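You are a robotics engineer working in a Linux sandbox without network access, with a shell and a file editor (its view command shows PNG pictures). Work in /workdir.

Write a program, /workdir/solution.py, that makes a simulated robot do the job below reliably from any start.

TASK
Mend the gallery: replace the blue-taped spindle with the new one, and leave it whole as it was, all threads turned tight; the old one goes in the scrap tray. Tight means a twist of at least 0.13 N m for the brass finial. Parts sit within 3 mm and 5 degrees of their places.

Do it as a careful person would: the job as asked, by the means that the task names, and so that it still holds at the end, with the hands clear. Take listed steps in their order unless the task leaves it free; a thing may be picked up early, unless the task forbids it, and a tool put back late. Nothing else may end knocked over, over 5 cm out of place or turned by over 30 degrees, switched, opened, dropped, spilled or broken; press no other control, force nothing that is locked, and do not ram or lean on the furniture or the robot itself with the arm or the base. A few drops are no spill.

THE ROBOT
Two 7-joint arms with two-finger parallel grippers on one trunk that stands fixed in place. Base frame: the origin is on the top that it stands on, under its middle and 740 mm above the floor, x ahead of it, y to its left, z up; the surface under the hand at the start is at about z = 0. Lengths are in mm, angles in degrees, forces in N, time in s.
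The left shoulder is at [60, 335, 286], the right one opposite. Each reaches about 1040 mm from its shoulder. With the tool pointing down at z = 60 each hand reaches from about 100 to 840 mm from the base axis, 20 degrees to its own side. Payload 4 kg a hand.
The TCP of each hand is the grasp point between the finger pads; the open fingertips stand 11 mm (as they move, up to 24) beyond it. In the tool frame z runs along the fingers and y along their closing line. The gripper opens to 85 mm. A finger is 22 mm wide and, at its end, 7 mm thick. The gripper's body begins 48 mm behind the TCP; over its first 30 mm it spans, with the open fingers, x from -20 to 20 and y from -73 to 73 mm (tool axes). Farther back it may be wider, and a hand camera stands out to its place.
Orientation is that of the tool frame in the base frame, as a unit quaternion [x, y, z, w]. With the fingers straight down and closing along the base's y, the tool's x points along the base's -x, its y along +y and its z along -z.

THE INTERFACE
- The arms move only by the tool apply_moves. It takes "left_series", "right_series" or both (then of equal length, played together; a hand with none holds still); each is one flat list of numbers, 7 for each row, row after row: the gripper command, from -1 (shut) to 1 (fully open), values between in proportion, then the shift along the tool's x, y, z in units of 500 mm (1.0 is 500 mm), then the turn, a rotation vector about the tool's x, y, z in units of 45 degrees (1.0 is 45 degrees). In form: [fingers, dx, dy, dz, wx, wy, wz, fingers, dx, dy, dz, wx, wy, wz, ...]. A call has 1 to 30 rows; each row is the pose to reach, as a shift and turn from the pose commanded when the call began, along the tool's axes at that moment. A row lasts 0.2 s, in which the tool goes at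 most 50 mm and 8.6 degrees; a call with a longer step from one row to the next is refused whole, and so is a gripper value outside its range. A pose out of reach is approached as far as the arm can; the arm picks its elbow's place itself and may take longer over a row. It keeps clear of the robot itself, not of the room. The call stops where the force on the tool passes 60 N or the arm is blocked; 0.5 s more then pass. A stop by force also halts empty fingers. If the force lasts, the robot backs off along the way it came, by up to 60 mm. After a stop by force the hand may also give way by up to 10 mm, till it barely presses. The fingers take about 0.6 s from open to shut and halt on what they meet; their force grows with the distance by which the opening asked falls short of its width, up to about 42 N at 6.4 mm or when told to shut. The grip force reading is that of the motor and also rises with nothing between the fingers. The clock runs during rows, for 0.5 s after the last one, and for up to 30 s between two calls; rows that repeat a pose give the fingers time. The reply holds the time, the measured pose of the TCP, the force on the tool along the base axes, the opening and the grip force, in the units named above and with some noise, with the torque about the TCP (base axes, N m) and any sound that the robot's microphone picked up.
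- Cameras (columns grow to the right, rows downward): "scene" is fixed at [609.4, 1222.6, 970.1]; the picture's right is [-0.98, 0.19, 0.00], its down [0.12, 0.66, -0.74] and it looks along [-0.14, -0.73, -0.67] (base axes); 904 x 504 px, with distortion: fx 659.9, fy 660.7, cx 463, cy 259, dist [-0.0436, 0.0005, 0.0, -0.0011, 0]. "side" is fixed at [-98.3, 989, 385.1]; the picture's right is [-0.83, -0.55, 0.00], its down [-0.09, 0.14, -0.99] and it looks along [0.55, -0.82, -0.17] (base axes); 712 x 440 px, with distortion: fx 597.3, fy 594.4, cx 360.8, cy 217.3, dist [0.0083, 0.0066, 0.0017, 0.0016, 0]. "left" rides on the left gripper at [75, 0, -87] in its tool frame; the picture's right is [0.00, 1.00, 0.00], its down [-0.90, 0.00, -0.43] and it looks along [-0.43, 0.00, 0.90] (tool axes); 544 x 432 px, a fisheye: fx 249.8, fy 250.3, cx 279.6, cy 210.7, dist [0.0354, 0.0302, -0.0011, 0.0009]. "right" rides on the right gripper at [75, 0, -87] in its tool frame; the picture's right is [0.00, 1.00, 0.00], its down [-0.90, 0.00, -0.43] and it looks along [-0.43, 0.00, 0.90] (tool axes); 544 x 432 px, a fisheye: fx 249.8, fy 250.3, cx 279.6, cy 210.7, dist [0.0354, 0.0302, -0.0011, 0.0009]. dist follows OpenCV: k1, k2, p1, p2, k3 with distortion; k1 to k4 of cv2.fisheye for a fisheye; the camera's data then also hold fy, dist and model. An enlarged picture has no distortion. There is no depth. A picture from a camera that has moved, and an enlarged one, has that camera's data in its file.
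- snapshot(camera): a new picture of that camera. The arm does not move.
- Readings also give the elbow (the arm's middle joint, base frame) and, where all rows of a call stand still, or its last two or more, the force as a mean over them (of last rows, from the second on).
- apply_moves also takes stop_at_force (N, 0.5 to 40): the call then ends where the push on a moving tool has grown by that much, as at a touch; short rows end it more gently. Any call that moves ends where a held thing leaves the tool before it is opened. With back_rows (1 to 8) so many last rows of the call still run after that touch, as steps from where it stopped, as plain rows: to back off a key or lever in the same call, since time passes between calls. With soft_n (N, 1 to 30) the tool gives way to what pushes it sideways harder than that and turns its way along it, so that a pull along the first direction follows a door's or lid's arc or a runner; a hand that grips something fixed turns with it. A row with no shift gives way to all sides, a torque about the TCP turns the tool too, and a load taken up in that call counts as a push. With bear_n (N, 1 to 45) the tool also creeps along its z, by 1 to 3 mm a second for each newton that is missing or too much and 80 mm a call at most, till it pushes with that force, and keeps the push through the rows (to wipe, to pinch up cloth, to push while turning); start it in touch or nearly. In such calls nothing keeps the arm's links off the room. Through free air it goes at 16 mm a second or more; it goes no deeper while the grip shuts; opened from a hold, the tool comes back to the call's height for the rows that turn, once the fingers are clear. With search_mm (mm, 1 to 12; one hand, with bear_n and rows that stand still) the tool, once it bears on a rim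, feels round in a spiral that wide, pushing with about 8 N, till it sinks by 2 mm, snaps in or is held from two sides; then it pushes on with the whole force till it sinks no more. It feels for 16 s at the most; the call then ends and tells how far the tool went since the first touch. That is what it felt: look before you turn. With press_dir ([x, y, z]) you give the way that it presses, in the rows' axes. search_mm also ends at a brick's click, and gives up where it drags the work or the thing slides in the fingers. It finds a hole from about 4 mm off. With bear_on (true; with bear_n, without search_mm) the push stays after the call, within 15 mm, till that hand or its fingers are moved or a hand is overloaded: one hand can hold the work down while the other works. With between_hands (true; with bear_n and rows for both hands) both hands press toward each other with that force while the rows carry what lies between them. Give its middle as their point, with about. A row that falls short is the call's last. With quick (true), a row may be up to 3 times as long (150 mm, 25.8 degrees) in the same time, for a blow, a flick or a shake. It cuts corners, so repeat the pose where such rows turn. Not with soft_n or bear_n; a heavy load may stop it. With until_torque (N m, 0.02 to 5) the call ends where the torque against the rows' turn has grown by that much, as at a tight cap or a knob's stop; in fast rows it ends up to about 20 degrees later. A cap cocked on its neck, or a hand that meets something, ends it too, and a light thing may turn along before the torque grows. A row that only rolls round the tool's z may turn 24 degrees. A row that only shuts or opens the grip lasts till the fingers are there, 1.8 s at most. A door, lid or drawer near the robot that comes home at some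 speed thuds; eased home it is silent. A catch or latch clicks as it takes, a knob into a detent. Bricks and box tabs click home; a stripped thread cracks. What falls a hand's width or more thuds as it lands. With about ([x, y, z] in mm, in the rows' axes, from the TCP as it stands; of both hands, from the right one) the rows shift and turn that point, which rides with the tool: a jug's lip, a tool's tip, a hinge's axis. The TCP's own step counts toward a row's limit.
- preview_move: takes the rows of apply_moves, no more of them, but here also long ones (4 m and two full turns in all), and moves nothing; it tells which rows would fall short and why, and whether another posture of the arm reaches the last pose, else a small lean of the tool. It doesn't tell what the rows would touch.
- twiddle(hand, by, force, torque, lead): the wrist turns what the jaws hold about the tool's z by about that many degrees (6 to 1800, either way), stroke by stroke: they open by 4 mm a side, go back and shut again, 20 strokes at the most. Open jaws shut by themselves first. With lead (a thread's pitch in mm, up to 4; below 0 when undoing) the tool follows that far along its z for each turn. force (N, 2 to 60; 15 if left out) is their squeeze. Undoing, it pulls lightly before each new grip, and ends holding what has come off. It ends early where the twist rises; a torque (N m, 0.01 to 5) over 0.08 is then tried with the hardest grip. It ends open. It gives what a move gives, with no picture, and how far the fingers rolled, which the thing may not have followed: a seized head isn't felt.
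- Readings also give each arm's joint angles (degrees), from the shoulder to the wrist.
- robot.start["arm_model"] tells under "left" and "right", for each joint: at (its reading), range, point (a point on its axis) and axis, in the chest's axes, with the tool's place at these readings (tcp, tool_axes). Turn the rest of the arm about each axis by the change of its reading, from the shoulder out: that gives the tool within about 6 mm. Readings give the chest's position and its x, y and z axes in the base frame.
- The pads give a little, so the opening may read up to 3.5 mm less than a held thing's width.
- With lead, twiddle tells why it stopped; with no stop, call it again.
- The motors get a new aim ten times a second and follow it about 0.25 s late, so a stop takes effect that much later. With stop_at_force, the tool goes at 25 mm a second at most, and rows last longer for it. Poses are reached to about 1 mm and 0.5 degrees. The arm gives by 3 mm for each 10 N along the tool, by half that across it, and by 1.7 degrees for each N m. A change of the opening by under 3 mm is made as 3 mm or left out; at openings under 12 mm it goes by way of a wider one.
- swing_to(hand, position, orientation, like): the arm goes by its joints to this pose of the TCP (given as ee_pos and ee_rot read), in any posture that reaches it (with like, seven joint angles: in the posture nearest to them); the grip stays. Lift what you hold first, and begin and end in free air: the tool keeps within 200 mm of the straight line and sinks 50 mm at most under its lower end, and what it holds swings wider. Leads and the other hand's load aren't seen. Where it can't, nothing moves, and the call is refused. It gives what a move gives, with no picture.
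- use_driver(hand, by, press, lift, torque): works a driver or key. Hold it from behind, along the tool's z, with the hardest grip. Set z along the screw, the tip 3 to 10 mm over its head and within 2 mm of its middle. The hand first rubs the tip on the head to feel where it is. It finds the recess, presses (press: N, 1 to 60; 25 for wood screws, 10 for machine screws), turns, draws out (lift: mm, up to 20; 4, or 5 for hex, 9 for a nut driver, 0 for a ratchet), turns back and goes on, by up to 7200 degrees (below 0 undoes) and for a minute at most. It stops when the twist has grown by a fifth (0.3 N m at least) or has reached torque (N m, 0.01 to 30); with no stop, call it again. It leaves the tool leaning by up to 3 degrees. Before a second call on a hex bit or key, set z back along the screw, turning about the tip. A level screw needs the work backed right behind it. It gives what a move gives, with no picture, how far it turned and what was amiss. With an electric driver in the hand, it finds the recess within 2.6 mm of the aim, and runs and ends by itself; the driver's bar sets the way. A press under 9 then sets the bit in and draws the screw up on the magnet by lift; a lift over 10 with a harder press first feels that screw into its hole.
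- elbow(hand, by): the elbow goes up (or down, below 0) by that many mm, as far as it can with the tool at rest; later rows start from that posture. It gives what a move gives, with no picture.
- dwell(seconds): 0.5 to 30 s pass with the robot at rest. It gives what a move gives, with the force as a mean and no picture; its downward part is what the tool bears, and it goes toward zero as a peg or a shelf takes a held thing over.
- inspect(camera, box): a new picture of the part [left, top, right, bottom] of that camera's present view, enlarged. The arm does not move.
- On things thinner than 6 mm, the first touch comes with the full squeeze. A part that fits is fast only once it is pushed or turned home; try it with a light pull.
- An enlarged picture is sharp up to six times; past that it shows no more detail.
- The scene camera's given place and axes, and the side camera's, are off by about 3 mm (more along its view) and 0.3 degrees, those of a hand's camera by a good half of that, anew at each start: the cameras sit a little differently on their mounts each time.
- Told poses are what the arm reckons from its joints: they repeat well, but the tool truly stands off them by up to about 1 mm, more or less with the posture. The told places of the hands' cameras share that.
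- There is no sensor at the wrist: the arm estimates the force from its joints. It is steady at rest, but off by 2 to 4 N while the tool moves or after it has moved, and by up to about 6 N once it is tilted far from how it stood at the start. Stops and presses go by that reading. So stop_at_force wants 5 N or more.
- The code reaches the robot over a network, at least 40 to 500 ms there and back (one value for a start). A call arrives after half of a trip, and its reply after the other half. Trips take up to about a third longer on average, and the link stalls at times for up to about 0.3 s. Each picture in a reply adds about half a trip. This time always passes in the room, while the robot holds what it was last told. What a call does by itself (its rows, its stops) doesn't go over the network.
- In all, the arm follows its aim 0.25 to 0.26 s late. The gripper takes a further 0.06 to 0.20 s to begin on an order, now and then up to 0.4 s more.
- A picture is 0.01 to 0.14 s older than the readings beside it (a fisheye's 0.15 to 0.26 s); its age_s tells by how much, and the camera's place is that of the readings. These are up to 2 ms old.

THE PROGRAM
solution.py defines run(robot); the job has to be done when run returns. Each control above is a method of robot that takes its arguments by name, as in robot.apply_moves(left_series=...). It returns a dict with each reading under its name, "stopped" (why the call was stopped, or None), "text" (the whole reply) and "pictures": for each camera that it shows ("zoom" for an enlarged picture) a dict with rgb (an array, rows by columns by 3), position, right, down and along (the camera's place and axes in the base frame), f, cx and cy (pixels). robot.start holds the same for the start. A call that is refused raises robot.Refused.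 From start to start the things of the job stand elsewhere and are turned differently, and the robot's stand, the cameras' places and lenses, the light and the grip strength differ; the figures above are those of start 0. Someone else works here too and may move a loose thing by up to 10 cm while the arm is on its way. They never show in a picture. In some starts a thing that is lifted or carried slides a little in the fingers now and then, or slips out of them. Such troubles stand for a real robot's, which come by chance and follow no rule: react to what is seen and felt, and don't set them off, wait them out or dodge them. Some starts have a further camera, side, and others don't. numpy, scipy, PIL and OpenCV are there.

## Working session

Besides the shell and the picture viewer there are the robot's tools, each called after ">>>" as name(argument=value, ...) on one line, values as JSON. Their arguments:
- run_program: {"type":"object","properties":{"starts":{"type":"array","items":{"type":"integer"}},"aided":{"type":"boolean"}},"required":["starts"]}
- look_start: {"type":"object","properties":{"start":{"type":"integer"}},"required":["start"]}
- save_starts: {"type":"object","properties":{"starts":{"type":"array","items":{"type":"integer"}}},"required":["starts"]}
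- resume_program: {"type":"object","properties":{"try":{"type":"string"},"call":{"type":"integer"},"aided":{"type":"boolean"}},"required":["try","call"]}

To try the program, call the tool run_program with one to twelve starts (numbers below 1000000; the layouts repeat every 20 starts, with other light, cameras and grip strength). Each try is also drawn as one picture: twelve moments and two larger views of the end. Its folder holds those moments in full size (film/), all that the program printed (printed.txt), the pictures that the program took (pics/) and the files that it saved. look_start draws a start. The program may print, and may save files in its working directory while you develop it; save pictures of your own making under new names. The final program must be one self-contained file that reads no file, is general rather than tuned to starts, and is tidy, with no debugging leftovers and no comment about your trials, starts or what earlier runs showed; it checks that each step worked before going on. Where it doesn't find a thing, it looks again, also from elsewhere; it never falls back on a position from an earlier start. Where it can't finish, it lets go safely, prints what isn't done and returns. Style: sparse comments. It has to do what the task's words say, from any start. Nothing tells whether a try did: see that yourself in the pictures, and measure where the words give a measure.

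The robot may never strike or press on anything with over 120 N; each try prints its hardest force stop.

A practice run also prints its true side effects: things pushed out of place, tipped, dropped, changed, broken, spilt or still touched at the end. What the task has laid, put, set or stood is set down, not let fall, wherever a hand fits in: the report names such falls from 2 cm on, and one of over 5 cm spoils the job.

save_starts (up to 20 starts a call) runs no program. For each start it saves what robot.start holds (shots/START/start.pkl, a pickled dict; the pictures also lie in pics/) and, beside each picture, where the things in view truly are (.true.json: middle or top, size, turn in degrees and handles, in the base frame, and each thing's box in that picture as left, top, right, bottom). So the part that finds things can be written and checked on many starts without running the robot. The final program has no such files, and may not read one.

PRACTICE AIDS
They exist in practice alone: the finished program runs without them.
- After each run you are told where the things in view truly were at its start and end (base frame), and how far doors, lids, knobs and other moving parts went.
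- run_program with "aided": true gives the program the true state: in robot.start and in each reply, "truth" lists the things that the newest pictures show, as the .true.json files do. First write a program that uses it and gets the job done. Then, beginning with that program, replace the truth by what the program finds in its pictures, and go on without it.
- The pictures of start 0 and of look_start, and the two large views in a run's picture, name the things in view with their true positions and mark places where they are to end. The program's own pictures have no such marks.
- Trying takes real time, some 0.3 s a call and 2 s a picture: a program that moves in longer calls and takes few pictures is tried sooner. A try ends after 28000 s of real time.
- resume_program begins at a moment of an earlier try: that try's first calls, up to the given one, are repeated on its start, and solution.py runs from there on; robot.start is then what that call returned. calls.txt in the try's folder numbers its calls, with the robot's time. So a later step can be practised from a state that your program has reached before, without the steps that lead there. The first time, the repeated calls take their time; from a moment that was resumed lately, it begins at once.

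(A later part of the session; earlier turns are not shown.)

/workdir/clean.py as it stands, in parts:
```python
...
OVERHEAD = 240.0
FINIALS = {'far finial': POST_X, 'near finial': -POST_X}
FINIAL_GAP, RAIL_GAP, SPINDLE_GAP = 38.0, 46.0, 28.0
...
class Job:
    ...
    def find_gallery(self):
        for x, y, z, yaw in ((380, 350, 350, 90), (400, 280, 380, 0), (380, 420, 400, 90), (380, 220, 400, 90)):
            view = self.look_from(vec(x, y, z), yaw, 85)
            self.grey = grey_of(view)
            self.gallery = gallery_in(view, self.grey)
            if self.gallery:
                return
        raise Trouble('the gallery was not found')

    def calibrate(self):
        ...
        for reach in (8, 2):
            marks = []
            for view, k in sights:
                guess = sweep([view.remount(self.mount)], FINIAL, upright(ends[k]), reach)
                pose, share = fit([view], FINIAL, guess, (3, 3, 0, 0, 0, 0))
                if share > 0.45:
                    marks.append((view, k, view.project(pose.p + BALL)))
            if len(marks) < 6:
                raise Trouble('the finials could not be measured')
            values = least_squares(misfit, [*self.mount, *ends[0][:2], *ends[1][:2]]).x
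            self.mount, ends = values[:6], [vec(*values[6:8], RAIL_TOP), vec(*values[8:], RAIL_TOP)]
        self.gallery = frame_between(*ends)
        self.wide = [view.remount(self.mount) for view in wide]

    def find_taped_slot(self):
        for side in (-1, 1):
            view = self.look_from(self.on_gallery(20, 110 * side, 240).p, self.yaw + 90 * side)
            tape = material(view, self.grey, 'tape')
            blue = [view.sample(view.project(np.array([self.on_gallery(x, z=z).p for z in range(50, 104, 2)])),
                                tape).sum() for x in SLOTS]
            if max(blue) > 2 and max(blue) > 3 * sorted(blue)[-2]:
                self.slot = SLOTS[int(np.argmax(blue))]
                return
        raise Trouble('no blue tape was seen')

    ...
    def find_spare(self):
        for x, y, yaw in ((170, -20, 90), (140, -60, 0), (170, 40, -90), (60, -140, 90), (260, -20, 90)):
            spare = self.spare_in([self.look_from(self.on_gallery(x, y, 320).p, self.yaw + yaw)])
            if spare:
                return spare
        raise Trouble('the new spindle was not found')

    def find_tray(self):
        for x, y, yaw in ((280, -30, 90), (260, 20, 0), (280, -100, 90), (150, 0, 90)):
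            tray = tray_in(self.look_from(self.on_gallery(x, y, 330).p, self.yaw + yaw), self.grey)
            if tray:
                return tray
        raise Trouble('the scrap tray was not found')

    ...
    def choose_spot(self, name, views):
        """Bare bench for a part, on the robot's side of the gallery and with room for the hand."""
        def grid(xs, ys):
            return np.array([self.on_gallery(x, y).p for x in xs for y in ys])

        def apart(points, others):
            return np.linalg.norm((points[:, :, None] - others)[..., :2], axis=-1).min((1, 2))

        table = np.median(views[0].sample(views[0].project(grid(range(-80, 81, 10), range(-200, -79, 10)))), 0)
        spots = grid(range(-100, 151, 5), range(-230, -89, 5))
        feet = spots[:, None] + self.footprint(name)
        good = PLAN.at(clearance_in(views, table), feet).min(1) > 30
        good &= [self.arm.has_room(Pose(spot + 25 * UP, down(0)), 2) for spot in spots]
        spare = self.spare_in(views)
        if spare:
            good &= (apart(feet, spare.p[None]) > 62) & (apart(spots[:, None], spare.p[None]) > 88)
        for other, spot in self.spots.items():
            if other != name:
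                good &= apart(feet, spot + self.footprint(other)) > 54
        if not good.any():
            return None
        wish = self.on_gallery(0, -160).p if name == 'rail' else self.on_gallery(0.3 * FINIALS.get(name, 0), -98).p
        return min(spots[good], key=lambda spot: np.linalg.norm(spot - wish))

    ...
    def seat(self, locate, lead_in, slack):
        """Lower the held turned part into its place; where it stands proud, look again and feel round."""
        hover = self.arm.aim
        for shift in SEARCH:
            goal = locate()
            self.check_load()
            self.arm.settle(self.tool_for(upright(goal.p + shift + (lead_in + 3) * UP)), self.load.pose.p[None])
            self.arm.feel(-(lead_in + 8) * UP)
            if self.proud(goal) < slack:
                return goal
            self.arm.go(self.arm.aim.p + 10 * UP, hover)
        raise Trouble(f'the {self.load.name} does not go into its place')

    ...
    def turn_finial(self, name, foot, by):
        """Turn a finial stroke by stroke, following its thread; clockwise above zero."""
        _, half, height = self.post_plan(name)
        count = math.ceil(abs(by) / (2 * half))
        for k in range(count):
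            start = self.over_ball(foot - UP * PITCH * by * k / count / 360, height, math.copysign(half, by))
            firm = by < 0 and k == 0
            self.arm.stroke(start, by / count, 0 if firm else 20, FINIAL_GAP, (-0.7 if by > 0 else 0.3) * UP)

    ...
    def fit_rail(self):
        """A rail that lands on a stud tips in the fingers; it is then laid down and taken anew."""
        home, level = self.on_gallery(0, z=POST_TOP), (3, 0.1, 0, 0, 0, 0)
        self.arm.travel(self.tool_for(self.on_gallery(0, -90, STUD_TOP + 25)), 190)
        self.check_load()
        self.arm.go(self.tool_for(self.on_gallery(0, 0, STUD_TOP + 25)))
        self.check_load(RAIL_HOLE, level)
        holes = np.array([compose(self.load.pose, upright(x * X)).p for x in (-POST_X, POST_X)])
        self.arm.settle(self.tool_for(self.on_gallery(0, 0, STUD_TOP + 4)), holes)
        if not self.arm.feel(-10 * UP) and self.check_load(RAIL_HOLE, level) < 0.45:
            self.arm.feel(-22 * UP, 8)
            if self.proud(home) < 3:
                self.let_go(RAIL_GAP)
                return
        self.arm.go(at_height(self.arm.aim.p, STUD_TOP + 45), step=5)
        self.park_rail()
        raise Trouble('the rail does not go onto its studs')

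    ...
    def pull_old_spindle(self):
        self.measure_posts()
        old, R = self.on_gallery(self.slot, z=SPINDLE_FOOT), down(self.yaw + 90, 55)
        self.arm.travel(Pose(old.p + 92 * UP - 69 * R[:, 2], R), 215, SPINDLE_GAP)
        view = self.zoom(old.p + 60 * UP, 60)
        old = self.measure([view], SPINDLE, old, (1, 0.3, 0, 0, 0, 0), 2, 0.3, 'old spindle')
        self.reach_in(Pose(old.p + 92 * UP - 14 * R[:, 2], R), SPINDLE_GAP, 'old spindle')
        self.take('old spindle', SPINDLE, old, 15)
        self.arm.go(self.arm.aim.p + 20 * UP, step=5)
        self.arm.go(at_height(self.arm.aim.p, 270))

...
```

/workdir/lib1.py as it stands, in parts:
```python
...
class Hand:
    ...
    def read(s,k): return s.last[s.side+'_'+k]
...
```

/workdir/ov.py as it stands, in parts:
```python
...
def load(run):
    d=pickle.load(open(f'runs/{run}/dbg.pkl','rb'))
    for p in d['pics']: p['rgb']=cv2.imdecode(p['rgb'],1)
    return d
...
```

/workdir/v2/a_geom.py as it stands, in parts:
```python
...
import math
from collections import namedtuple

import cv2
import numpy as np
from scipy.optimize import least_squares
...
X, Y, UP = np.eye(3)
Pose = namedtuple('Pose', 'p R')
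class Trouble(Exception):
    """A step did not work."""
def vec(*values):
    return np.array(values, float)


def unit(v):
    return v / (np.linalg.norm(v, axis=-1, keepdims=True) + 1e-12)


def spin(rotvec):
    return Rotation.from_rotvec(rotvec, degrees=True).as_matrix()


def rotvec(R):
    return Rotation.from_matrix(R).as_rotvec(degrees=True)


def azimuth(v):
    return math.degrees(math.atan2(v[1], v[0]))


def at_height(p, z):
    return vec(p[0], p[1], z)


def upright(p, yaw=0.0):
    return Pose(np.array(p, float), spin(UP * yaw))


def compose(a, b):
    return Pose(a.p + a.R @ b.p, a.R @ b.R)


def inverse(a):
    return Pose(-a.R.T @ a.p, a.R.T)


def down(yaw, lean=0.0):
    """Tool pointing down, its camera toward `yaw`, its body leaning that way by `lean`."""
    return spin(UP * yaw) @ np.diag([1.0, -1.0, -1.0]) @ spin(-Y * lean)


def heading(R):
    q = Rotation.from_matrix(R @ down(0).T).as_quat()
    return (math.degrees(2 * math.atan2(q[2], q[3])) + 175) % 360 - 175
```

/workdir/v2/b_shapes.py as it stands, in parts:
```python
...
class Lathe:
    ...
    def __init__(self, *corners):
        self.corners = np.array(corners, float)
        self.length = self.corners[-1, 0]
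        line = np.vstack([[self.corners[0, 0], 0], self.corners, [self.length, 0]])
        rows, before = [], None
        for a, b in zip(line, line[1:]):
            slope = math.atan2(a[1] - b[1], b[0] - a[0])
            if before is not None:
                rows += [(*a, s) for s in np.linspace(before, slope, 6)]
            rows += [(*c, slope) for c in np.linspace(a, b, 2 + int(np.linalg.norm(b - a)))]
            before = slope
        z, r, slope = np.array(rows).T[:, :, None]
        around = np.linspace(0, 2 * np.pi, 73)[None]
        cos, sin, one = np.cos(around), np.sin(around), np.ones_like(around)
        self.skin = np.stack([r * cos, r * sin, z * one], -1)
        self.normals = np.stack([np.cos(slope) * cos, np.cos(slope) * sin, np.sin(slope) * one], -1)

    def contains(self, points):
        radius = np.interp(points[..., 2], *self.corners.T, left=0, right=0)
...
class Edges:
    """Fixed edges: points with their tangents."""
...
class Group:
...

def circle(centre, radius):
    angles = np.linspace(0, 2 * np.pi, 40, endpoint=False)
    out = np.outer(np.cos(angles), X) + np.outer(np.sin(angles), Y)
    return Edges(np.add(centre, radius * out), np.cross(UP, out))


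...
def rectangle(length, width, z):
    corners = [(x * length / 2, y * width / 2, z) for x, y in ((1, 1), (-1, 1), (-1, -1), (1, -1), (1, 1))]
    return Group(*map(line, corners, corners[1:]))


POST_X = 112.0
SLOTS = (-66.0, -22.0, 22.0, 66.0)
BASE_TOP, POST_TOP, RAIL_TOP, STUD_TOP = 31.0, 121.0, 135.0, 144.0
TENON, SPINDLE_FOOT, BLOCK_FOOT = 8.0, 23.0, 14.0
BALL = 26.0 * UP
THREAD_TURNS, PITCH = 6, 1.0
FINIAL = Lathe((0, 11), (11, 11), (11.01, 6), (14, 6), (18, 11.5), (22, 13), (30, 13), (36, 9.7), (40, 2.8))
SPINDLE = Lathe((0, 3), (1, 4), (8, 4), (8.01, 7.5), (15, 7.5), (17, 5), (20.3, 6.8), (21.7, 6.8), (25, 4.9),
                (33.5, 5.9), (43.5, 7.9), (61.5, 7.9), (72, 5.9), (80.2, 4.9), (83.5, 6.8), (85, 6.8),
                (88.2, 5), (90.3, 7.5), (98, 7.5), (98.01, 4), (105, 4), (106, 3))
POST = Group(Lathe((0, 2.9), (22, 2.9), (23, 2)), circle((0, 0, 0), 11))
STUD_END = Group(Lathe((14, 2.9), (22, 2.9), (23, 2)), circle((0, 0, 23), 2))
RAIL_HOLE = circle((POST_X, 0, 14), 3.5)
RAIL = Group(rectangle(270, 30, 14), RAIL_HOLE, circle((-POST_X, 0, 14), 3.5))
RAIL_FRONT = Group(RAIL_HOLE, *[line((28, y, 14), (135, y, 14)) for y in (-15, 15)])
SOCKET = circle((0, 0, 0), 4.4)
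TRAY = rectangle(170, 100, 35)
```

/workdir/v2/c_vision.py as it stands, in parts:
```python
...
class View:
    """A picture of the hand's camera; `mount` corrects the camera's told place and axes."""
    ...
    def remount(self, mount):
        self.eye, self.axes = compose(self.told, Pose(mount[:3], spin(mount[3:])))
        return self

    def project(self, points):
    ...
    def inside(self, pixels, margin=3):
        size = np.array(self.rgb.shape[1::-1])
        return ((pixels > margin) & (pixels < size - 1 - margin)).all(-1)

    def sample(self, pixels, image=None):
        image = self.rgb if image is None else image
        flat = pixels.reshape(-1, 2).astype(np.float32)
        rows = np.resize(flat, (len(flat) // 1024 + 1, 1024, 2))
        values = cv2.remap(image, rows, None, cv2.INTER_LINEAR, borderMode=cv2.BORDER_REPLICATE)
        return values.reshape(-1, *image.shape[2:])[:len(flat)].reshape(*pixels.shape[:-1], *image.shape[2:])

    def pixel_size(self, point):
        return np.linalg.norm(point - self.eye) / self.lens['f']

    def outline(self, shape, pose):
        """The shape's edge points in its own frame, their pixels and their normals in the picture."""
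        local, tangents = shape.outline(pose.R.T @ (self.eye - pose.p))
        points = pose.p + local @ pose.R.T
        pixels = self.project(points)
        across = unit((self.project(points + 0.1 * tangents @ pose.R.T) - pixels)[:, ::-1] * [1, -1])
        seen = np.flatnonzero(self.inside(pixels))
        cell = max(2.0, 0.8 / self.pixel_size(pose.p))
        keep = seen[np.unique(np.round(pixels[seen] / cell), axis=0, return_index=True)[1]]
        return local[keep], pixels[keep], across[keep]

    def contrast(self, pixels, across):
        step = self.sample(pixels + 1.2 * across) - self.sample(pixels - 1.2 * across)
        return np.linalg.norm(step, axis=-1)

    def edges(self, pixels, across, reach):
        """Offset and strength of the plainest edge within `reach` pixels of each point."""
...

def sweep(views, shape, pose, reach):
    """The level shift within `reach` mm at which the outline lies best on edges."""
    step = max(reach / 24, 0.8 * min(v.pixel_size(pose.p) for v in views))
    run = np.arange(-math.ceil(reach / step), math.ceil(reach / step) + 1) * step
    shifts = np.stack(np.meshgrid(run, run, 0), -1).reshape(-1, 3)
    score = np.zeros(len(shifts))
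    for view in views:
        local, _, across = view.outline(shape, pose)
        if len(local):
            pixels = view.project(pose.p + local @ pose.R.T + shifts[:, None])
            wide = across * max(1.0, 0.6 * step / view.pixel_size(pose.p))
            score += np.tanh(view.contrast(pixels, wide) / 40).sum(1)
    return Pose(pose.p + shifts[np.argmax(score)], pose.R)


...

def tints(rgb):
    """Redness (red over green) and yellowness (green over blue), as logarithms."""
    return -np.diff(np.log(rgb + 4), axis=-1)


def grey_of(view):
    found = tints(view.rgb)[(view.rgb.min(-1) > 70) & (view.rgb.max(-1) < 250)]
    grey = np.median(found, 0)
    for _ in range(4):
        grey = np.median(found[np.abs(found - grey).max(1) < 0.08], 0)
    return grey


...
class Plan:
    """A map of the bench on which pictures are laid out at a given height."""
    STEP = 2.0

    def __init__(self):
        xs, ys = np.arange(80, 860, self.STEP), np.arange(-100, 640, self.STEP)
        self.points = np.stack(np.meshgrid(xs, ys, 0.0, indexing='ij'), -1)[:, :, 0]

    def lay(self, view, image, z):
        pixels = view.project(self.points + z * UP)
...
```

View /workdir/pics/m.png

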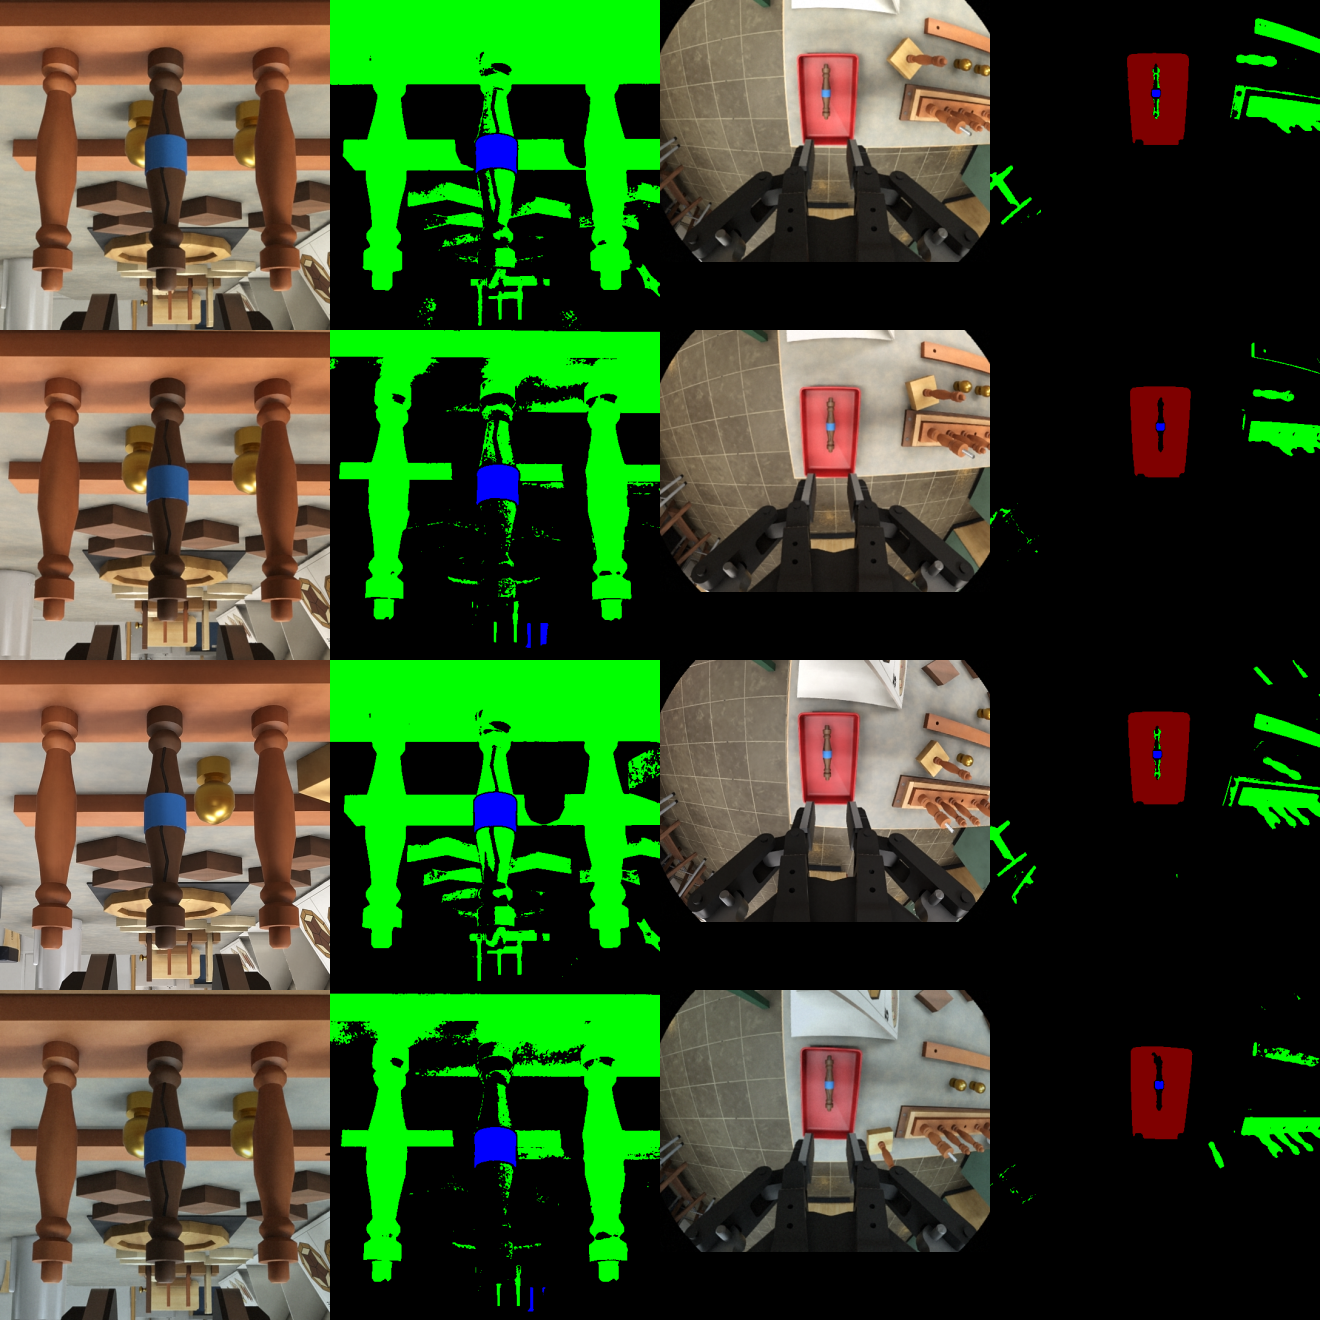

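```bash
cd /workdir && python3 - <<'E'
import re
p='src/b_shapes.py'; s=open(p).read()
s=s.replace('''        self.normals = np.stack([np.cos(slope) * cos, np.cos(slope) * sin, np.sin(slope) * one], -1)
''','''        self.normals = np.stack([np.cos(slope) * cos, np.cos(slope) * sin, np.sin(slope) * one], -1)
        self.hull = self.skin[::3, ::6].reshape(-1, 3)
''')
s=s.replace('''def circle(centre, radius):''','''class Slab:
    """A box on z = 0: the edges of its top, and the foot of each side that faces the eye."""

    def __init__(self, length, width, height):
        self.top, self.foot = rectangle(length, width, height), rectangle(length, width, 0)
        self.hull = grid((-length / 2, length / 2), (-width / 2, width / 2), (0, height))

    def outline(self, eye):
        points, tangents = self.foot.outline(eye)
        seen = np.sum((eye - points) * np.cross(tangents, UP), -1) > 0
        return Group(self.top, Edges(points[seen], tangents[seen])).outline(eye)


def circle(centre, radius):''')
s=s.replace('''POST_X = 112.0
''','''def hand_points(gap):
    """Points on the fingers, the gripper's body and its camera, in the tool frame."""
    fingers = grid((-11, 11), np.outer((-1, 1), (gap / 2 + 2, gap / 2 + 10)).flat, (22, 0, -20, -40))
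    body = grid((-24, 24), range(-72, 73, 12), (-48, -90))
    return np.vstack([fingers, body, grid((58, 92), (-20, 0, 20), (-70, -105))])


POST_X = 112.0
''')
s=s.replace('''RAIL_HOLE = circle((POST_X, 0, 14), 3.5)
RAIL = Group(rectangle(270, 30, 14), RAIL_HOLE, circle((-POST_X, 0, 14), 3.5))
''','''RAIL = Slab(270, 30, 14)
RAIL_HOLE = circle((POST_X, 0, 14), 3.63)
''')
open(p,'w').write(s)

p='src/a_geom.py'; s=open(p).read()
s=s.replace('''from collections import namedtuple
''','''from collections import namedtuple
from contextlib import suppress
from itertools import product
''')
s=s.replace('''def unit(v):''','''def grid(xs, ys, zs=(0,)):
    return np.array(list(product(xs, ys, zs)), float)


def unit(v):''')
s=s.replace('''def upright(p, yaw=0.0):
    return Pose(np.array(p, float), spin(UP * yaw))
''','''def apart(a, b):
    """Distance on the level."""
    return np.linalg.norm((a - b)[..., :2], axis=-1)


def nearest_turn(angle, to, period=360):
    return to + (angle - to + period / 2) % period - period / 2


def upright(p, yaw=0.0):
    return Pose(np.array(p, float), spin(UP * yaw))


def place(pose, points):
    return pose.p + points @ pose.R.T
''')
s=s.replace('''    return (math.degrees(2 * math.atan2(q[2], q[3])) + 175) % 360 - 175
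''','''    return math.degrees(2 * math.atan2(q[2], q[3]))
''')
open(p,'w').write(s)

p='src/c_vision.py'; s=open(p).read()
a=s.index('def sweep('); b=s.index('def tints(')
s=s[:a]+'''def sweep(views, shape, pose, reach, ways=(X, Y)):
    """Shift a pose by up to `reach` mm along two ways, to where its outline lies best on edges."""
    step = max(reach / 16, 0.8 * min(view.pixel_size(pose.p) for view in views))
    run = np.arange(-math.ceil(reach / step), math.ceil(reach / step) + 1) * step
    shifts = grid(run, run)[:, :2] @ ways
    score = np.zeros(len(shifts))
    for view in views:
        local, _, across = view.outline(shape, pose)
        if len(local):
            pixels = view.project(place(pose, local) + shifts[:, None])
            wide = across * max(1.0, 0.6 * step / view.pixel_size(pose.p))
            score += np.tanh(view.contrast(pixels, wide) / 40).sum(1)
    return Pose(pose.p + shifts[np.argmax(score)], pose.R)


def fit(views, shape, guess, give, reach, axes=np.eye(3)):
    """Fit a shape to the edges within `reach` mm of a guess.

    `give` says how far it may be off, along and about the axes (mm, degrees).
    Returns the pose and the share of the outline that lies on an edge.
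    """
    give = np.array(give, float)
    free = give > 0
    pose = sweep(views, shape, guess, reach, axes.T[np.argsort(-give[:3], kind='stable')[:2]])
    state = vec(*(pose.p - guess.p) @ axes, 0, 0, 0)

    def posed(values):
        state[free] = values
        return Pose(guess.p + axes @ state[:3], spin(axes @ state[3:]) @ guess.R)

    def misfit(values):
        now, parts = posed(values), [values / give[free]]
        for view, local, found, across, weight in matches:
            off = np.sum((view.project(place(now, local)) - found) * across, -1)
            parts.append(weight * np.arcsinh(off * view.pixel_size(now.p) / 0.12))
        return np.concatenate(parts)

    for width in [3] * (reach > 8) + [1.5, 0.75, 0.5, 0.4]:
        matches, hits = [], []
        for view in views:
            local, pixels, across = view.outline(shape, pose)
            if len(local):
                size = view.pixel_size(pose.p)
                offset, strength = view.edges(pixels, across, max(2.0, width / size))
                weight = 0.5 * np.clip((strength - 6) / 20, 0, 1)
                matches.append((view, local, pixels + offset[:, None] * across, across, weight))
                hits.append((strength > 10) & (np.abs(offset) < max(0.9, 0.3 / size)))
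        if not matches:
            return pose, 0.0
        pose = posed(least_squares(misfit, state[free].copy(), max_nfev=15).x)
    return pose, float(np.concatenate(hits).mean())


def measure(name, views, shape, guesses, give, reach, least, axes=np.eye(3)):
    """The best fit from one of the guesses; later ones have to be plainly better."""
    fits = [fit(views, shape, guess, give, reach, axes) for guess in guesses]
    best = max(share for _, share in fits)
    if best < least:
        raise Trouble(f'the {name} is not where it should be')
    return next(pose for pose, share in fits if share > best - 0.03)


'''+s[b:]
s=s.replace('''        points = pose.p + local @ pose.R.T
        pixels = self.project(points)''','''        points = place(pose, local)
        pixels = self.project(points)''')
a=s.index('def grey_of(')
s=s[:a]+'''class Colours:
    """Tells materials apart, by the light's grey and the bench's colour as seen on the spot."""

    def __init__(self, view):
        found = tints(view.rgb)[(view.rgb.min(-1) > 70) & (view.rgb.max(-1) < 250)]
        self.grey, self.bench = np.median(found, 0), None
        for _ in range(4):
            self.grey = np.median(found[np.abs(found - self.grey).max(1) < 0.08], 0)

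    def mask(self, view, name):
        red, yellow = np.moveaxis(tints(view.rgb) - self.grey, -1, 0)
        found = {'brass': (yellow > 0.4) & (yellow > red + 0.15) & (red > -0.1),
                 'spindle': (red > 0.28) & (yellow > 0.14) & (yellow < red + 0.15),
                 'tape': (red + yellow < -0.5) & (yellow < -0.2),
                 'tray': (red > 0.45) & (yellow < 0.1)}[name]
        return (found & (view.rgb.max(-1) > 45)).astype(np.float32)

    def bare(self, view):
        off = np.abs(tints(view.rgb) - tints(self.bench)).max(-1)
        return ((off < 0.11) & (view.rgb.mean(-1) > 0.68 * self.bench.mean())).astype(np.float32)

    def over_bare_bench(self, views, points):
        """Points that some view sees against the bare bench: nothing can be there."""
        return np.any([view.find(self.bare(view), points) > 0.5 for view in views], 0)


class Plan:
    """A map of the bench on which pictures are laid out at a given height."""
    STEP = 2.0

    def __init__(self):
        xs, ys = np.arange(80, 860, self.STEP), np.arange(-100, 640, self.STEP)
        self.points = grid(xs, ys).reshape(len(xs), len(ys), 3)

    def lay(self, view, image, z):
        return view.find(image, self.points + z * UP)

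    def at(self, image, points):
        cells = np.round((points - self.points[0, 0])[..., :2] / self.STEP).astype(int)
        cells = np.clip(cells, 0, np.array(image.shape[:2]) - 1)
        return image[cells[..., 0], cells[..., 1]]

    def disc(self, radius):
        size = 2 * round(radius / self.STEP) + 1
        return cv2.getStructuringElement(cv2.MORPH_ELLIPSE, (size, size))

    def mean(self, image, radius):
        disc = self.disc(radius).astype(np.float32)
        return cv2.filter2D(image, -1, disc / disc.sum())

    def peaks(self, score, least, spacing=20):
        score = cv2.GaussianBlur(score, (0, 0), 1.0)
        tops = (score >= cv2.dilate(score, self.disc(spacing))) & (score > least)
        return list(self.points[tops][np.argsort(-score[tops])])

    def balls(self, mask, least):
        return self.peaks(1.5 * self.mean(mask, 13) - 1.5 * self.mean(mask, 26), least)

    def bars(self, mask, length, width, least):
        """Middles and directions of bars that stand out from what is round them."""
        run = np.arange(-(length // 4) - 8, length // 4 + 9) * self.STEP
        offsets = grid(run, run).reshape(len(run), len(run), 3)
        yaws, scores = np.arange(0, 180, 600 / length), []
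        for yaw in yaws:
            beyond = (np.abs(offsets @ spin(UP * yaw))[..., :2] - (length / 2, width / 2)).max(-1)
            inner, outer = beyond < 0, (beyond > 2) & (beyond < 12)
            scores.append(cv2.filter2D(mask, -1, inner / inner.sum() - outer / outer.sum()))
        best = np.argmax(scores, 0)
        return [(p, yaws[self.at(best, p)]) for p in self.peaks(np.max(scores, 0), least, length / 3)]

    def blobs(self, mask, close):
        mask = cv2.morphologyEx((mask > 0.5).astype(np.uint8), cv2.MORPH_CLOSE, self.disc(close))
        count, labels = cv2.connectedComponents(mask)
        return sorted((self.points[labels == k] for k in range(1, count)), key=len, reverse=True)


PLAN = Plan()
LEVEL = (4, 4, 0, 0, 0, 0)


def frame_between(near, far):
    return upright(at_height((near + far) / 2, 0), azimuth(far - near))


def gallery_in(view, colours):
    balls = []
    for spot in PLAN.balls(PLAN.lay(view, colours.mask(view, 'brass'), RAIL_TOP + BALL[2]), 0.3)[:6]:
        pose, share = fit([view], FINIAL, upright(at_height(spot, RAIL_TOP)), LEVEL, 8)
        balls.append((pose.p, share))
    pairs = [(s + t, a, b) for a, s in balls for b, t in balls
             if a[0] < b[0] and abs(apart(a, b) - 2 * POST_X) < 8 and min(s, t) > 0.45]
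    return frame_between(*max(pairs, key=lambda pair: pair[0])[1:]) if pairs else None


def tray_in(view, colours):
    for points in PLAN.blobs(PLAN.lay(view, colours.mask(view, 'tray'), 35), 4)[:2]:
        centre, size, angle = cv2.minAreaRect(points[:, :2].astype(np.float32))
        if 150 < max(size) < 195 and 85 < min(size) < 125:
            guess = upright(vec(*centre, 0), angle + 90 * (size[0] < size[1]))
            pose, share = fit([view], TRAY, guess, (5, 5, 0, 0, 0, 4), 10)
            if share > 0.4:
                return pose
    return None


def standing_spindles(views, colours, foot):
    """Places where a slim upright thing of the spindles' wood shows in all the views."""
    scores = []
    for view in views:
        wood = colours.mask(view, 'spindle')
        column = np.mean([PLAN.lay(view, wood, foot + z) for z in range(12, 100, 12)], 0)
        scores.append(1.5 * PLAN.mean(column, 4) - 1.2 * PLAN.mean(column, 20))
    return PLAN.peaks(np.mean(scores, 0).astype(np.float32), 0.3)


def clearance_in(views, colours):
    """For each place on the plan, the distance to the nearest spot not seen as bare bench."""
    bare = cv2.medianBlur(colours.over_bare_bench(views, PLAN.points).astype(np.uint8), 5)
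    return cv2.distanceTransform(bare, cv2.DIST_L2, 5) * PLAN.STEP


def cover_in(views, colours, z):
    """For each place on the plan, the share of the views in which something covers the bench."""
    return np.mean([PLAN.lay(view, 1 - colours.bare(view), z) for view in views], 0)


# ---------------------------------------------------------------- loose parts

def lying(middle, along, yaw, height, rise=0.0):
    """A turned part on its side, its top toward `yaw`, with the point `along` its axis over `middle`."""
    R = spin(UP * yaw) @ spin(Y * (90 - rise))
    return Pose(at_height(middle - along * R[:, 2], height), R)


def pinch(point, yaw, lean, tips=25.0):
    """The grip on a point close above the bench, with the fingertips just clear of it."""
    R = down(yaw, lean)
    height = -tips * R[2, 2] + 11 * abs(R[2, 0])
    return Pose(point + R[:, 2] * (height - point[2]) / R[2, 2], R)


def around_ball(ball, yaw, lean, depth=7.0):
    R = down(yaw, lean)
    return Pose(ball - depth * R[:, 2], R)


class Part:
    """A part's slant is the angle from the tool's axis to its own, toward the camera."""
    span = 0.0

    def __init__(self, name):
        self.name = name
        self.left_at = self.spot = None

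    def is_itself(self, views, colours, pose):
        return True

    def may_rest(self, slant):
        return True


class Finial(Part):
    shape = held_shape = FINIAL
    width, gap, size, sight = 26.0, 38.0, 36.0, (20 * UP, 30)

    def __init__(self, name, post):
        super().__init__(name)
        self.post, self.seated = post, None

    def sightings(self, views, colours):
        brass = np.mean([PLAN.lay(view, colours.mask(view, 'brass'), 18) for view in views], 0)
        return [(p, [upright(p)] + [lying(p, 20, yaw, 11, 5.2) for yaw in range(0, 360, 30)])
                for p in PLAN.balls(brass, 0.22)]

    def grips(self, pose):
        ball, axis = place(pose, BALL), pose.R[:, 2]
        if axis[2] > 0.7:
            return [around_ball(ball, yaw, lean) for lean in (6, 20, 35) for yaw in (-90, 0, -45, 45, 90, -135, 135)]
        return [pinch(ball, azimuth(axis) + turn, lean)
                for turn, lean in ((0, 35), (0, 0), (180, 0), (0, -20), (180, 20), (180, -20))]

    def resting(self, slant):
        """The hand's heading and lean that stand it up, or else lay it down."""
        if -45 < slant < 60:
            return (90 if slant > 20 else -90), -slant
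        return -90, math.copysign(85, slant) - slant


class Rail(Part):
    shape, held_shape = RAIL, RAIL_FRONT
    width, gap, size, span, sight = 30.0, 46.0, 150.0, 120.0, (vec(POST_X - 20, 0, 14), 36)

    def sightings(self, views, colours):
        return [(p, [upright(p, nearest_turn(yaw, 0, 180))])
                for p, yaw in PLAN.bars(cover_in(views, colours, 7), 270, 32, 0.4)]

    def grips(self, pose):
        grips = [pinch(vec(8, 0, 7), 0, lean, 23) for lean in (0, 12, 24)]
        return [compose(pose, grip) for grip in grips]

    def resting(self, slant):
        return 0, -slant


class Spindle(Part):
    shape = held_shape = SPINDLE
    width, gap, size, span, sight = 15.0, 28.0, 70.0, 50.0, (53 * UP, 36)

    def __init__(self, name, taped):
        super().__init__(name)
        self.taped = taped

    def sightings(self, views, colours):
        return [(p, [lying(p, 53, yaw, 7.8)]) for p, yaw in PLAN.bars(cover_in(views, colours, 8), 104, 14, 0.35)]

    def is_itself(self, views, colours, pose):
        axis = place(pose, np.outer(range(20, 87, 2), UP))
        return self.taped == (max(view.find(colours.mask(view, 'tape'), axis).sum() for view in views) > 2)

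    def grips(self, pose):
        return [pinch(place(pose, 53 * UP), azimuth(pose.R[:, 2]) + turn, lean)
                for lean in (-25, 0, 20) for turn in (180, 0)]

    def resting(self, slant):
        return 0, max(-90 - slant, -55)

    def may_rest(self, slant):
        return slant < -75
'''
s=s.replace('''    def pixel_size(self, point):''','''    def find(self, mask, points):
        pixels = self.project(points)
        return self.sample(pixels, mask) * self.inside(pixels)

    def pixel_size(self, point):''')
open(p,'w').write(s)
E
cat > src/d_arm.py <<'E'


# ---------------------------------------------------------------- arm

class Arm:
    """One arm; `load` is the part that it holds and `hold` that part's pose in the tool frame."""

    def __init__(self, robot, side):
        self.robot, self.side, self.reply = robot, side, robot.start
        self.aim, self.gap = self.pose, self.width
        self.load = self.hold = None
        self.shoulder = np.add(robot.start['chest position'], robot.start['arm_model'][side]['point'][1])

    def reading(self, name):
        return np.array(self.reply[f'{self.side}_{name}'], float)

    @property
    def pose(self):
        return Pose(self.reading('ee_pos'), Rotation.from_quat(self.reading('ee_rot')).as_matrix())

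    @property
    def width(self):
        return float(self.reading('width'))

    @property
    def load_pose(self):
        return compose(self.pose, self.hold)

    @property
    def slant(self):
        return math.degrees(math.atan2(self.hold.R[0, 2], -self.hold.R[2, 2]))

    def wrist(self, pose):
        return pose.p - 309.5 * pose.R[:, 2] - self.shoulder

    def has_room(self, pose):
        """Whether the elbow can fold far enough for this pose of the tool."""
        return np.linalg.norm(self.wrist(pose)) > 247

    def yaw_of(self, pose):
        """The tool's heading, counted so that the wrist never rolls through its stop."""
        return nearest_turn(heading(pose.R), azimuth(self.wrist(pose)))

    def hang(self, R):
        """How far the hand and its load reach below the TCP in that attitude."""
        points = [hand_points(self.gap)] + ([place(self.hold, self.load.shape.hull)] if self.load else [])
        return -(np.vstack(points) @ R[2]).min()

    def tool_for(self, goal, R=None):
        """The pose of the tool that puts the load at `goal`; a turned part may face any way."""
        if not isinstance(self.load.shape, Lathe):
            return compose(goal, inverse(self.hold))
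        R = self.aim.R if R is None else R
        R = Rotation.align_vectors([goal.R[:, 2]], [R @ self.hold.R[:, 2]])[0].as_matrix() @ R
        return Pose(goal.p - R @ self.hold.p, R)

    def rows(self, steps):
        rows = []
        for gap, pose in steps:
            shift, turn = compose(inverse(self.aim), pose)
            rows += [min(gap / 42.5 - 1, 1), *(shift / 500), *(rotvec(turn) / 45)]
        return {f'{self.side}_series': list(map(float, rows))}

    def play(self, steps, **options):
        """Run (gap, pose) rows. True if a touch that was asked for ended them."""
        for k in range(0, len(steps), 30):
            batch, start = steps[k:k + 30], self.aim
            self.reply = self.robot.apply_moves(**self.rows(batch), **options)
            self.gap, self.aim = batch[-1]
            stopped, short = self.reply['stopped'] or '', 'out of reach' in self.reply['text']
            if "row's line" in stopped:
                way = unit(self.aim.p - start.p)
                self.aim = Pose(start.p + way * (way @ (self.pose.p - start.p)), self.aim.R)
            elif stopped or short:
                self.aim = self.pose
            if self.load and (self.width < 4 or 'left the' in stopped):
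                raise Trouble(f'the {self.unload().name} slipped out of the fingers')
            if short or stopped and 'stop_at_force' not in options:
                raise Trouble(stopped or 'a pose is out of reach')
            if stopped:
                return True
        return False

    def path(self, targets, gap, step):
        steps, a = [], self.aim
        for target in targets:
            b = target if isinstance(target, Pose) else Pose(target, a.R)
            ends = [vec(*end.p, yaw, *rotvec(down(yaw).T @ end.R)) for end in (a, b) for yaw in [self.yaw_of(end)]]
            shift, roll, lean = map(np.linalg.norm, np.split(ends[1] - ends[0], (3, 4)))
            count = max(1, math.ceil(shift / step), math.ceil((roll + lean) / 8.4))
            steps += [(gap, Pose(row[:3], down(row[3]) @ spin(row[4:]))) for row in np.linspace(*ends, count + 1)[1:]]
            a = b
        return steps

    def reaches(self, *targets):
        steps = self.path(targets, self.gap, 40)
        steps = steps[::-math.ceil(len(steps) / 30)][::-1]
        return 'would fall short: row' not in self.robot.preview_move(**self.rows(steps))['text']

    def go(self, *targets, gap=None, step=40, **options):
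        """Move through poses or points."""
        steps = self.path(targets, self.gap if gap is None else gap, step)
        return self.play(steps + steps[-1:] * (not options), **options)

    def travel(self, pose, gap=None):
        """Go to a pose by a way that passes over the gallery."""
        z = max(GALLERY_CLEAR + max(self.hang(pose.R), self.hang(self.aim.R)), pose.p[2])
        way = [at_height(self.aim.p, z)] if self.aim.p[2] < z - 1 else []
        way.append(Pose(at_height(pose.p, z), pose.R))
        self.go(*way, *[pose] * bool(z > pose.p[2]), gap=gap)

    def swing(self, pose, **options):
        self.go(at_height(self.aim.p, max(self.aim.p[2], pose.p[2])))
        self.reply = self.robot.swing_to(hand=self.side, position=pose.p.tolist(),
                                         orientation=Rotation.from_matrix(pose.R).as_quat().tolist(), **options)
        self.aim = self.pose

    def straighten(self):
        """A twisted arm runs into its joints' limits; bring its elbow back up."""
        if abs(self.reading('joint angles')[2]) > 40:
            self.swing(Pose(self.shoulder + (330, 0, 70), down(0)), like=[0, 5, 0, 90, 0, 85, 0])

    def settle(self, pose, marks=np.zeros((1, 3)), slack=0.45):
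        """Go to a pose. The joints stick, so come at it anew until the tool's `marks` are over their places."""
        self.go(pose)
        for k in range(9):
            now = self.pose
            if apart(place(now, marks), place(pose, marks)).max() < slack + 0.03 * k:
                break
            self.aim = Pose(pose.p + 0.4 * (now.p - pose.p), spin(0.4 * rotvec(now.R @ pose.R.T)) @ pose.R)
            away = Pose(pose.p + 1.8 * vec(math.cos(2.4 * k), math.sin(2.4 * k), 1), spin(UP * (-1) ** k) @ pose.R)
            self.play([(self.gap, there) for there in (away, away, pose, pose)])

    def feel(self, shift, force=6):
        """Move slowly until something is touched."""
        return self.go(self.aim.p + shift, step=4, stop_at_force=force)

    def grip(self, gap):
        self.play([(gap, self.aim)])

    def unload(self):
        self.load.left_at = place(self.load_pose, self.load.shape.hull).mean(0)
        part, self.load = self.load, None
        return part

    def let_go(self):
        self.grip(self.unload().gap)
        self.go(self.aim.p - 45 * self.aim.R[:, 2], step=15)

    def roll_rows(self, start, by, gap):
        count = math.ceil(abs(by) / 23.5)
        return [(gap, Pose(start.p, start.R @ spin(UP * by * k / count))) for k in range(1, count + 1)]

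    def stroke(self, start, by, gap, free_gap, shift):
        """Open, roll back to `start`, grip, shift and roll by that many degrees (clockwise from above)."""
        back = self.yaw_of(self.aim) - self.yaw_of(start)
        rows = [(free_gap, self.aim)] + self.roll_rows(self.aim, back, free_gap)
        moved = Pose(start.p + shift, start.R)
        rows += [(free_gap, start), (gap, start), (gap, moved)] + self.roll_rows(moved, by, gap)
        self.play(rows)
E
sed -i 's/^BASE_TOP, POST_TOP, RAIL_TOP, STUD_TOP = 31.0, 121.0, 135.0, 144.0/BASE_TOP, POST_TOP, RAIL_TOP, STUD_TOP, GALLERY_CLEAR = 31.0, 121.0, 135.0, 144.0, 192.0/' src/b_shapes.py
cat > src/e_job.py <<'E'


# ---------------------------------------------------------------- the job

SEARCH = [0 * X, 0 * X] + [r * vec(math.cos(a), math.sin(a), 0) for r, count in ((1.2, 6), (2.4, 8))
                           for a in np.arange(count) * 2 * np.pi / count]


class Job:
    def __init__(self, robot):
        self.robot, self.arm, self.other = robot, Arm(robot, 'left'), Arm(robot, 'right')
        self.mount = np.zeros(6)
        self.lens = View(robot.start['pictures']['left'], self.mount)
        self.camera = compose(inverse(self.arm.pose), self.lens.told)
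        self.finials = [Finial('far finial', POST_X), Finial('near finial', -POST_X)]
        self.rail, self.old, self.new = Rail('rail'), Spindle('old spindle', True), Spindle('new spindle', False)
        self.colours = self.gallery = self.slot = self.setback = None
        self.blocked = []

    # ---- looking

    def look(self):
        return View(self.robot.snapshot(camera='left')['pictures']['left'], self.mount)

    def zoom(self, point, radius):
        self.lens.told = compose(self.arm.pose, self.camera)
        middle = self.lens.remount(self.mount).project(point)
        half = np.clip(radius / self.lens.pixel_size(point), 45, 200)
        middle = np.clip(middle, half, np.array(self.lens.rgb.shape[1::-1]) - half)
        reply = self.robot.inspect(camera='left', box=[int(v) for v in (*(middle - half), *(middle + half))])
        return View(reply['pictures']['zoom'], self.mount)

    def stand(self, p, yaw):
        self.arm.travel(Pose(p, down(yaw)), None if self.arm.load else 85)

    def look_from(self, p, yaw):
        self.stand(p, yaw)
        return self.look()

    def from_both_sides(self, point, z, radius=None):
        """Two opposite views from above a point, enlarged if a radius is given."""
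        views, first = [], math.copysign(90, self.arm.yaw_of(self.arm.aim))
        for yaw in (first, -first):
            self.stand(at_height(point, z), yaw)
            views.append(self.zoom(point, radius) if radius else self.look())
        return views

    def on_gallery(self, x, y=0.0, z=0.0):
        return compose(self.gallery, upright((x, y, z)))

    @property
    def yaw(self):
        return azimuth(self.gallery.R[:, 0])

    def beside_gallery(self, points):
        x, y, _ = np.moveaxis(place(inverse(self.gallery), points), -1, 0)
        return np.hypot(np.maximum(np.abs(x) - 150, 0), np.maximum(np.abs(y) - 32, 0))

    def find_gallery(self):
        for x, y, z, yaw in ((380, 350, 350, 90), (400, 280, 380, 0), (380, 420, 400, 90), (380, 220, 400, 90)):
            view = self.look_from(vec(x, y, z), yaw)
            self.colours = Colours(view)
            gallery = gallery_in(view, self.colours)
            if gallery:
                return gallery
        raise Trouble('the gallery was not found')

    def find_taped_slot(self):
        for side in (-1, 1):
            view = self.look_from(self.on_gallery(20, 110 * side, 240).p, self.yaw + 90 * side)
            tape = self.colours.mask(view, 'tape')
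            blue = [view.find(tape, place(self.gallery, grid([x], [0], range(50, 104, 2)))).sum() for x in SLOTS]
            if max(blue) > 2 and max(blue) > 3 * sorted(blue)[-2]:
                return SLOTS[int(np.argmax(blue))]
        raise Trouble('no blue tape was seen')

    def calibrate(self, wide):
        """Find the camera's true mount, and the finials, from the wide views and close ones all round."""
        ends = [self.on_gallery(x, z=RAIL_TOP).p for x in (-POST_X, POST_X)]
        sights = [(view, k) for view in wide for k in (0, 1)]
        for yaw in (135, 45, -45, -135):
            self.stand(ends[1] + 80 * UP, yaw)
            sights.append((self.zoom(ends[1] + BALL, 24), 1))

        def misfit(values):
            spots = [vec(*values[6:8], RAIL_TOP), vec(*values[8:], RAIL_TOP)]
            parts = [values[:3] / 3, values[3:6] / 0.4, [(apart(*spots) - 2 * POST_X) / 0.3]]
            for view, k, pixel in marks:
                off = view.remount(values[:6]).project(spots[k] + BALL) - pixel
                parts.append(np.arcsinh(off * view.pixel_size(spots[k]) / 0.25))
            return np.concatenate(parts)

        for reach in (8, 2):
            marks = []
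            for view, k in sights:
                pose, share = fit([view.remount(self.mount)], FINIAL, upright(ends[k]), LEVEL, reach)
                if share > 0.45:
                    marks.append((view, k, view.project(pose.p + BALL)))
            if len(marks) < 6:
                raise Trouble('the finials could not be measured')
            values = least_squares(misfit, [*self.mount, *ends[0][:2], *ends[1][:2]]).x
            self.mount, ends = values[:6], [vec(*values[6:8], RAIL_TOP), vec(*values[8:], RAIL_TOP)]
        self.gallery = frame_between(*ends)

    def survey(self):
        self.gallery = self.find_gallery()
        self.slot = self.find_taped_slot()
        wide = [self.look_from(self.on_gallery(20, y, 290).p, self.yaw + yaw)
                for y, yaw in ((-70, -90), (0, 0), (70, 90))]
        self.calibrate(wide)
        bench = place(self.gallery, grid(range(-80, 81, 10), range(-200, -79, 10)))
        self.colours.bench = np.median(wide[0].sample(wide[0].project(bench)), 0)
        self.rail.spot = self.choose_spot(self.rail, [view.remount(self.mount) for view in wide], (0, -160))

    def spare_in(self, views):
        for spot in standing_spindles(views, self.colours, BLOCK_FOOT):
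            if self.beside_gallery(spot) > 10:
                pose, share = fit(views, SPINDLE, upright(at_height(spot, BLOCK_FOOT)), LEVEL, 8)
                if share > 0.4:
                    return pose
        return None

    def find_spare(self):
        for x, y, yaw in ((170, -20, 90), (140, -60, 0), (170, 40, -90), (60, -140, 90), (260, -20, 90)):
            spare = self.spare_in([self.look_from(self.on_gallery(x, y, 320).p, self.yaw + yaw)])
            if spare:
                return spare
        self.new.left_at = self.on_gallery(170, -20).p
        raise Trouble('the new spindle was not found')

    def find_tray(self):
        for x, y, yaw in ((280, -30, 90), (260, 20, 0), (280, -100, 90), (150, 0, 90)):
            tray = tray_in(self.look_from(self.on_gallery(x, y, 330).p, self.yaw + yaw), self.colours)
            if tray:
                return tray
        raise Trouble('the scrap tray was not found')

    def search_bench(self, part):
        """Look for a part where it was left, then all round the gallery. Returns its pose and the views, or None."""
        twins = [other.left_at for other in self.finials
                 if part in self.finials and other is not part and other.left_at is not None]
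        for station in (part.left_at, *place(self.gallery, vec((0, -110, 0), (0, 60, 0), (200, -40, 0)))):
            views = self.from_both_sides(station, 260)
            sightings = [(spot, guesses) for spot, guesses in part.sightings(views, self.colours)
                         if self.beside_gallery(spot) > 0 and apart(spot, station) < 220
                         and all(apart(spot, twin) > 20 for twin in twins)]
            for spot, guesses in sightings[:3]:
                with suppress(Trouble):
                    close = self.from_both_sides(at_height(spot, 14), 215, part.size)
                    pose = measure(part.name, close, part.shape, guesses, (5, 5, 0, 0, 0, 10), 10, 0.5)
                    if part.is_itself(close, self.colours, pose):
                        part.left_at = spot
                        return pose, views + [self.look()]
        return None

    def footprint(self, part):
        return np.outer(np.arange(-part.span, part.span + 1, 10), self.gallery.R[:, 0])

    def choose_spot(self, part, views, wish):
        """Bare bench for a part, on the robot's side of the gallery and with room for the hand."""
        spots = place(self.gallery, grid(range(-100, 111, 5), range(-230, -89, 5)))
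        feet = spots[:, None] + self.footprint(part)
        good = PLAN.at(clearance_in(views, self.colours), feet).min(1) > 30
        good &= [self.arm.has_room(Pose(spot + 23 * UP, down(0))) for spot in spots]
        spare = self.spare_in(views)
        if spare:
            good &= (apart(feet, spare.p).min(1) > 62) & (apart(spots, spare.p) > 88)
        for other in (self.rail, *self.finials):
            if other is not part and other.spot is not None:
                good &= apart(feet[:, :, None], other.spot + self.footprint(other)).min((1, 2)) > 54
        return min(spots[good], key=lambda spot: apart(spot, self.on_gallery(*wish).p), default=None)

    def reserve_spot(self, part, wish):
        views = []
        for x, y in ((30, -100), (30, -220), (-30, -160)):
            views.append(self.look_from(self.on_gallery(x, y, 260).p, self.yaw))
            part.spot = self.choose_spot(part, views, wish)
            if part.spot is not None:
                return
        raise Trouble(f'there is no free place on the bench for the {part.name}')

    # ---- handling

    def reach_in(self, part, tool, way=-UP):
        """Line up with a grip and move in along `way`, feeling for anything in it."""
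        self.arm.go(Pose(tool.p + way * (way @ (self.arm.aim.p - tool.p)), tool.R), gap=part.gap)
        if self.arm.feel(tool.p - self.arm.aim.p, 10):
            self.blocked.append(tool)
            raise Trouble(f'something is in the way to the {part.name}')
        self.arm.settle(tool, slack=0.7)

    def view_held(self, part, pose):
        point, radius = part.sight
        return self.zoom(place(pose, point), radius)

    def take(self, part, pose, look=True):
        """Shut the fingers on a part and, while it still rests, see just where it is in them."""
        self.arm.grip(0)
        if not part.width - 4 < self.arm.width < part.width + 2:
            raise Trouble(f'the {part.name} is not between the fingers')
        if look:
            pose = measure(part.name, [self.view_held(part, pose)], part.held_shape, [pose], (2, 2, 0, 0, 0, 0.1), 3, 0.4)
        self.arm.load, self.arm.hold = part, compose(inverse(self.arm.pose), pose)

    def draw_out(self, by):
        start = self.arm.aim
        if self.arm.feel(by * UP, 15):
            name = self.arm.load.name
            self.arm.go(start, step=4)
            self.arm.let_go()
            raise Trouble(f'the {name} does not come free')

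    def pick_up(self, part, pose, views):
        """Take a part off the bench with the handiest grip that has room."""
        def cost(ranked):
            rank, tool = ranked
            points = place(tool, hand_points(part.gap))
            hidden = ~self.colours.over_bare_bench(views, points[points[:, 2] < GALLERY_CLEAR])
            failed = [apart(old.p, tool.p) < 5 and np.linalg.norm(rotvec(old.R.T @ tool.R)) < 5 for old in self.blocked]
            return rank + hidden.sum() + 30 * sum(failed)

        grips = [tool for tool in part.grips(pose) if self.arm.has_room(tool)]
        for _, tool in sorted(enumerate(grips), key=cost):
            if self.arm.reaches(Pose(at_height(tool.p, self.arm.aim.p[2]), tool.R), tool):
                if part.shape is SPINDLE and pose.R[:, 2] @ tool.R[:, 0] > 0:
                    pose = compose(pose, Pose(SPINDLE.length * UP, spin(180 * X)))  # its two ends are alike
                self.reach_in(part, tool)
                self.take(part, pose)
                part.spot = None
                return
        raise Trouble(f'the {part.name} lies out of reach')

    def check_load(self, shape=None, give=(4, 0.7, 4, 0.7, 4, 0.7), tips=(0, -4, 4, -10, 10)):
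        """Whether the load has slid or tipped in the fingers; if so, its new pose in them is kept."""
        part, held, tool = self.arm.load, self.arm.load_pose, self.arm.pose
        view, shape = self.view_held(part, held), shape or part.held_shape
        guesses = [compose(tool, compose(Pose(0 * X, spin(tip * Y)), self.arm.hold)) for tip in tips]
        pose = measure(part.name, [view], shape, guesses, give, 7, 0.4, tool.R)
        local, pixels, across = view.outline(shape, held)
        off = np.abs(np.sum((view.project(place(pose, local)) - pixels) * across, -1))
        moved = not len(off) or np.percentile(off, 90) * view.pixel_size(tool.p) > 0.45
        if moved:
            self.arm.hold = compose(inverse(tool), pose)
        return moved

    def hover(self, spot, R):
        """Bring the load's middle over a spot, its underside 45 mm above it."""
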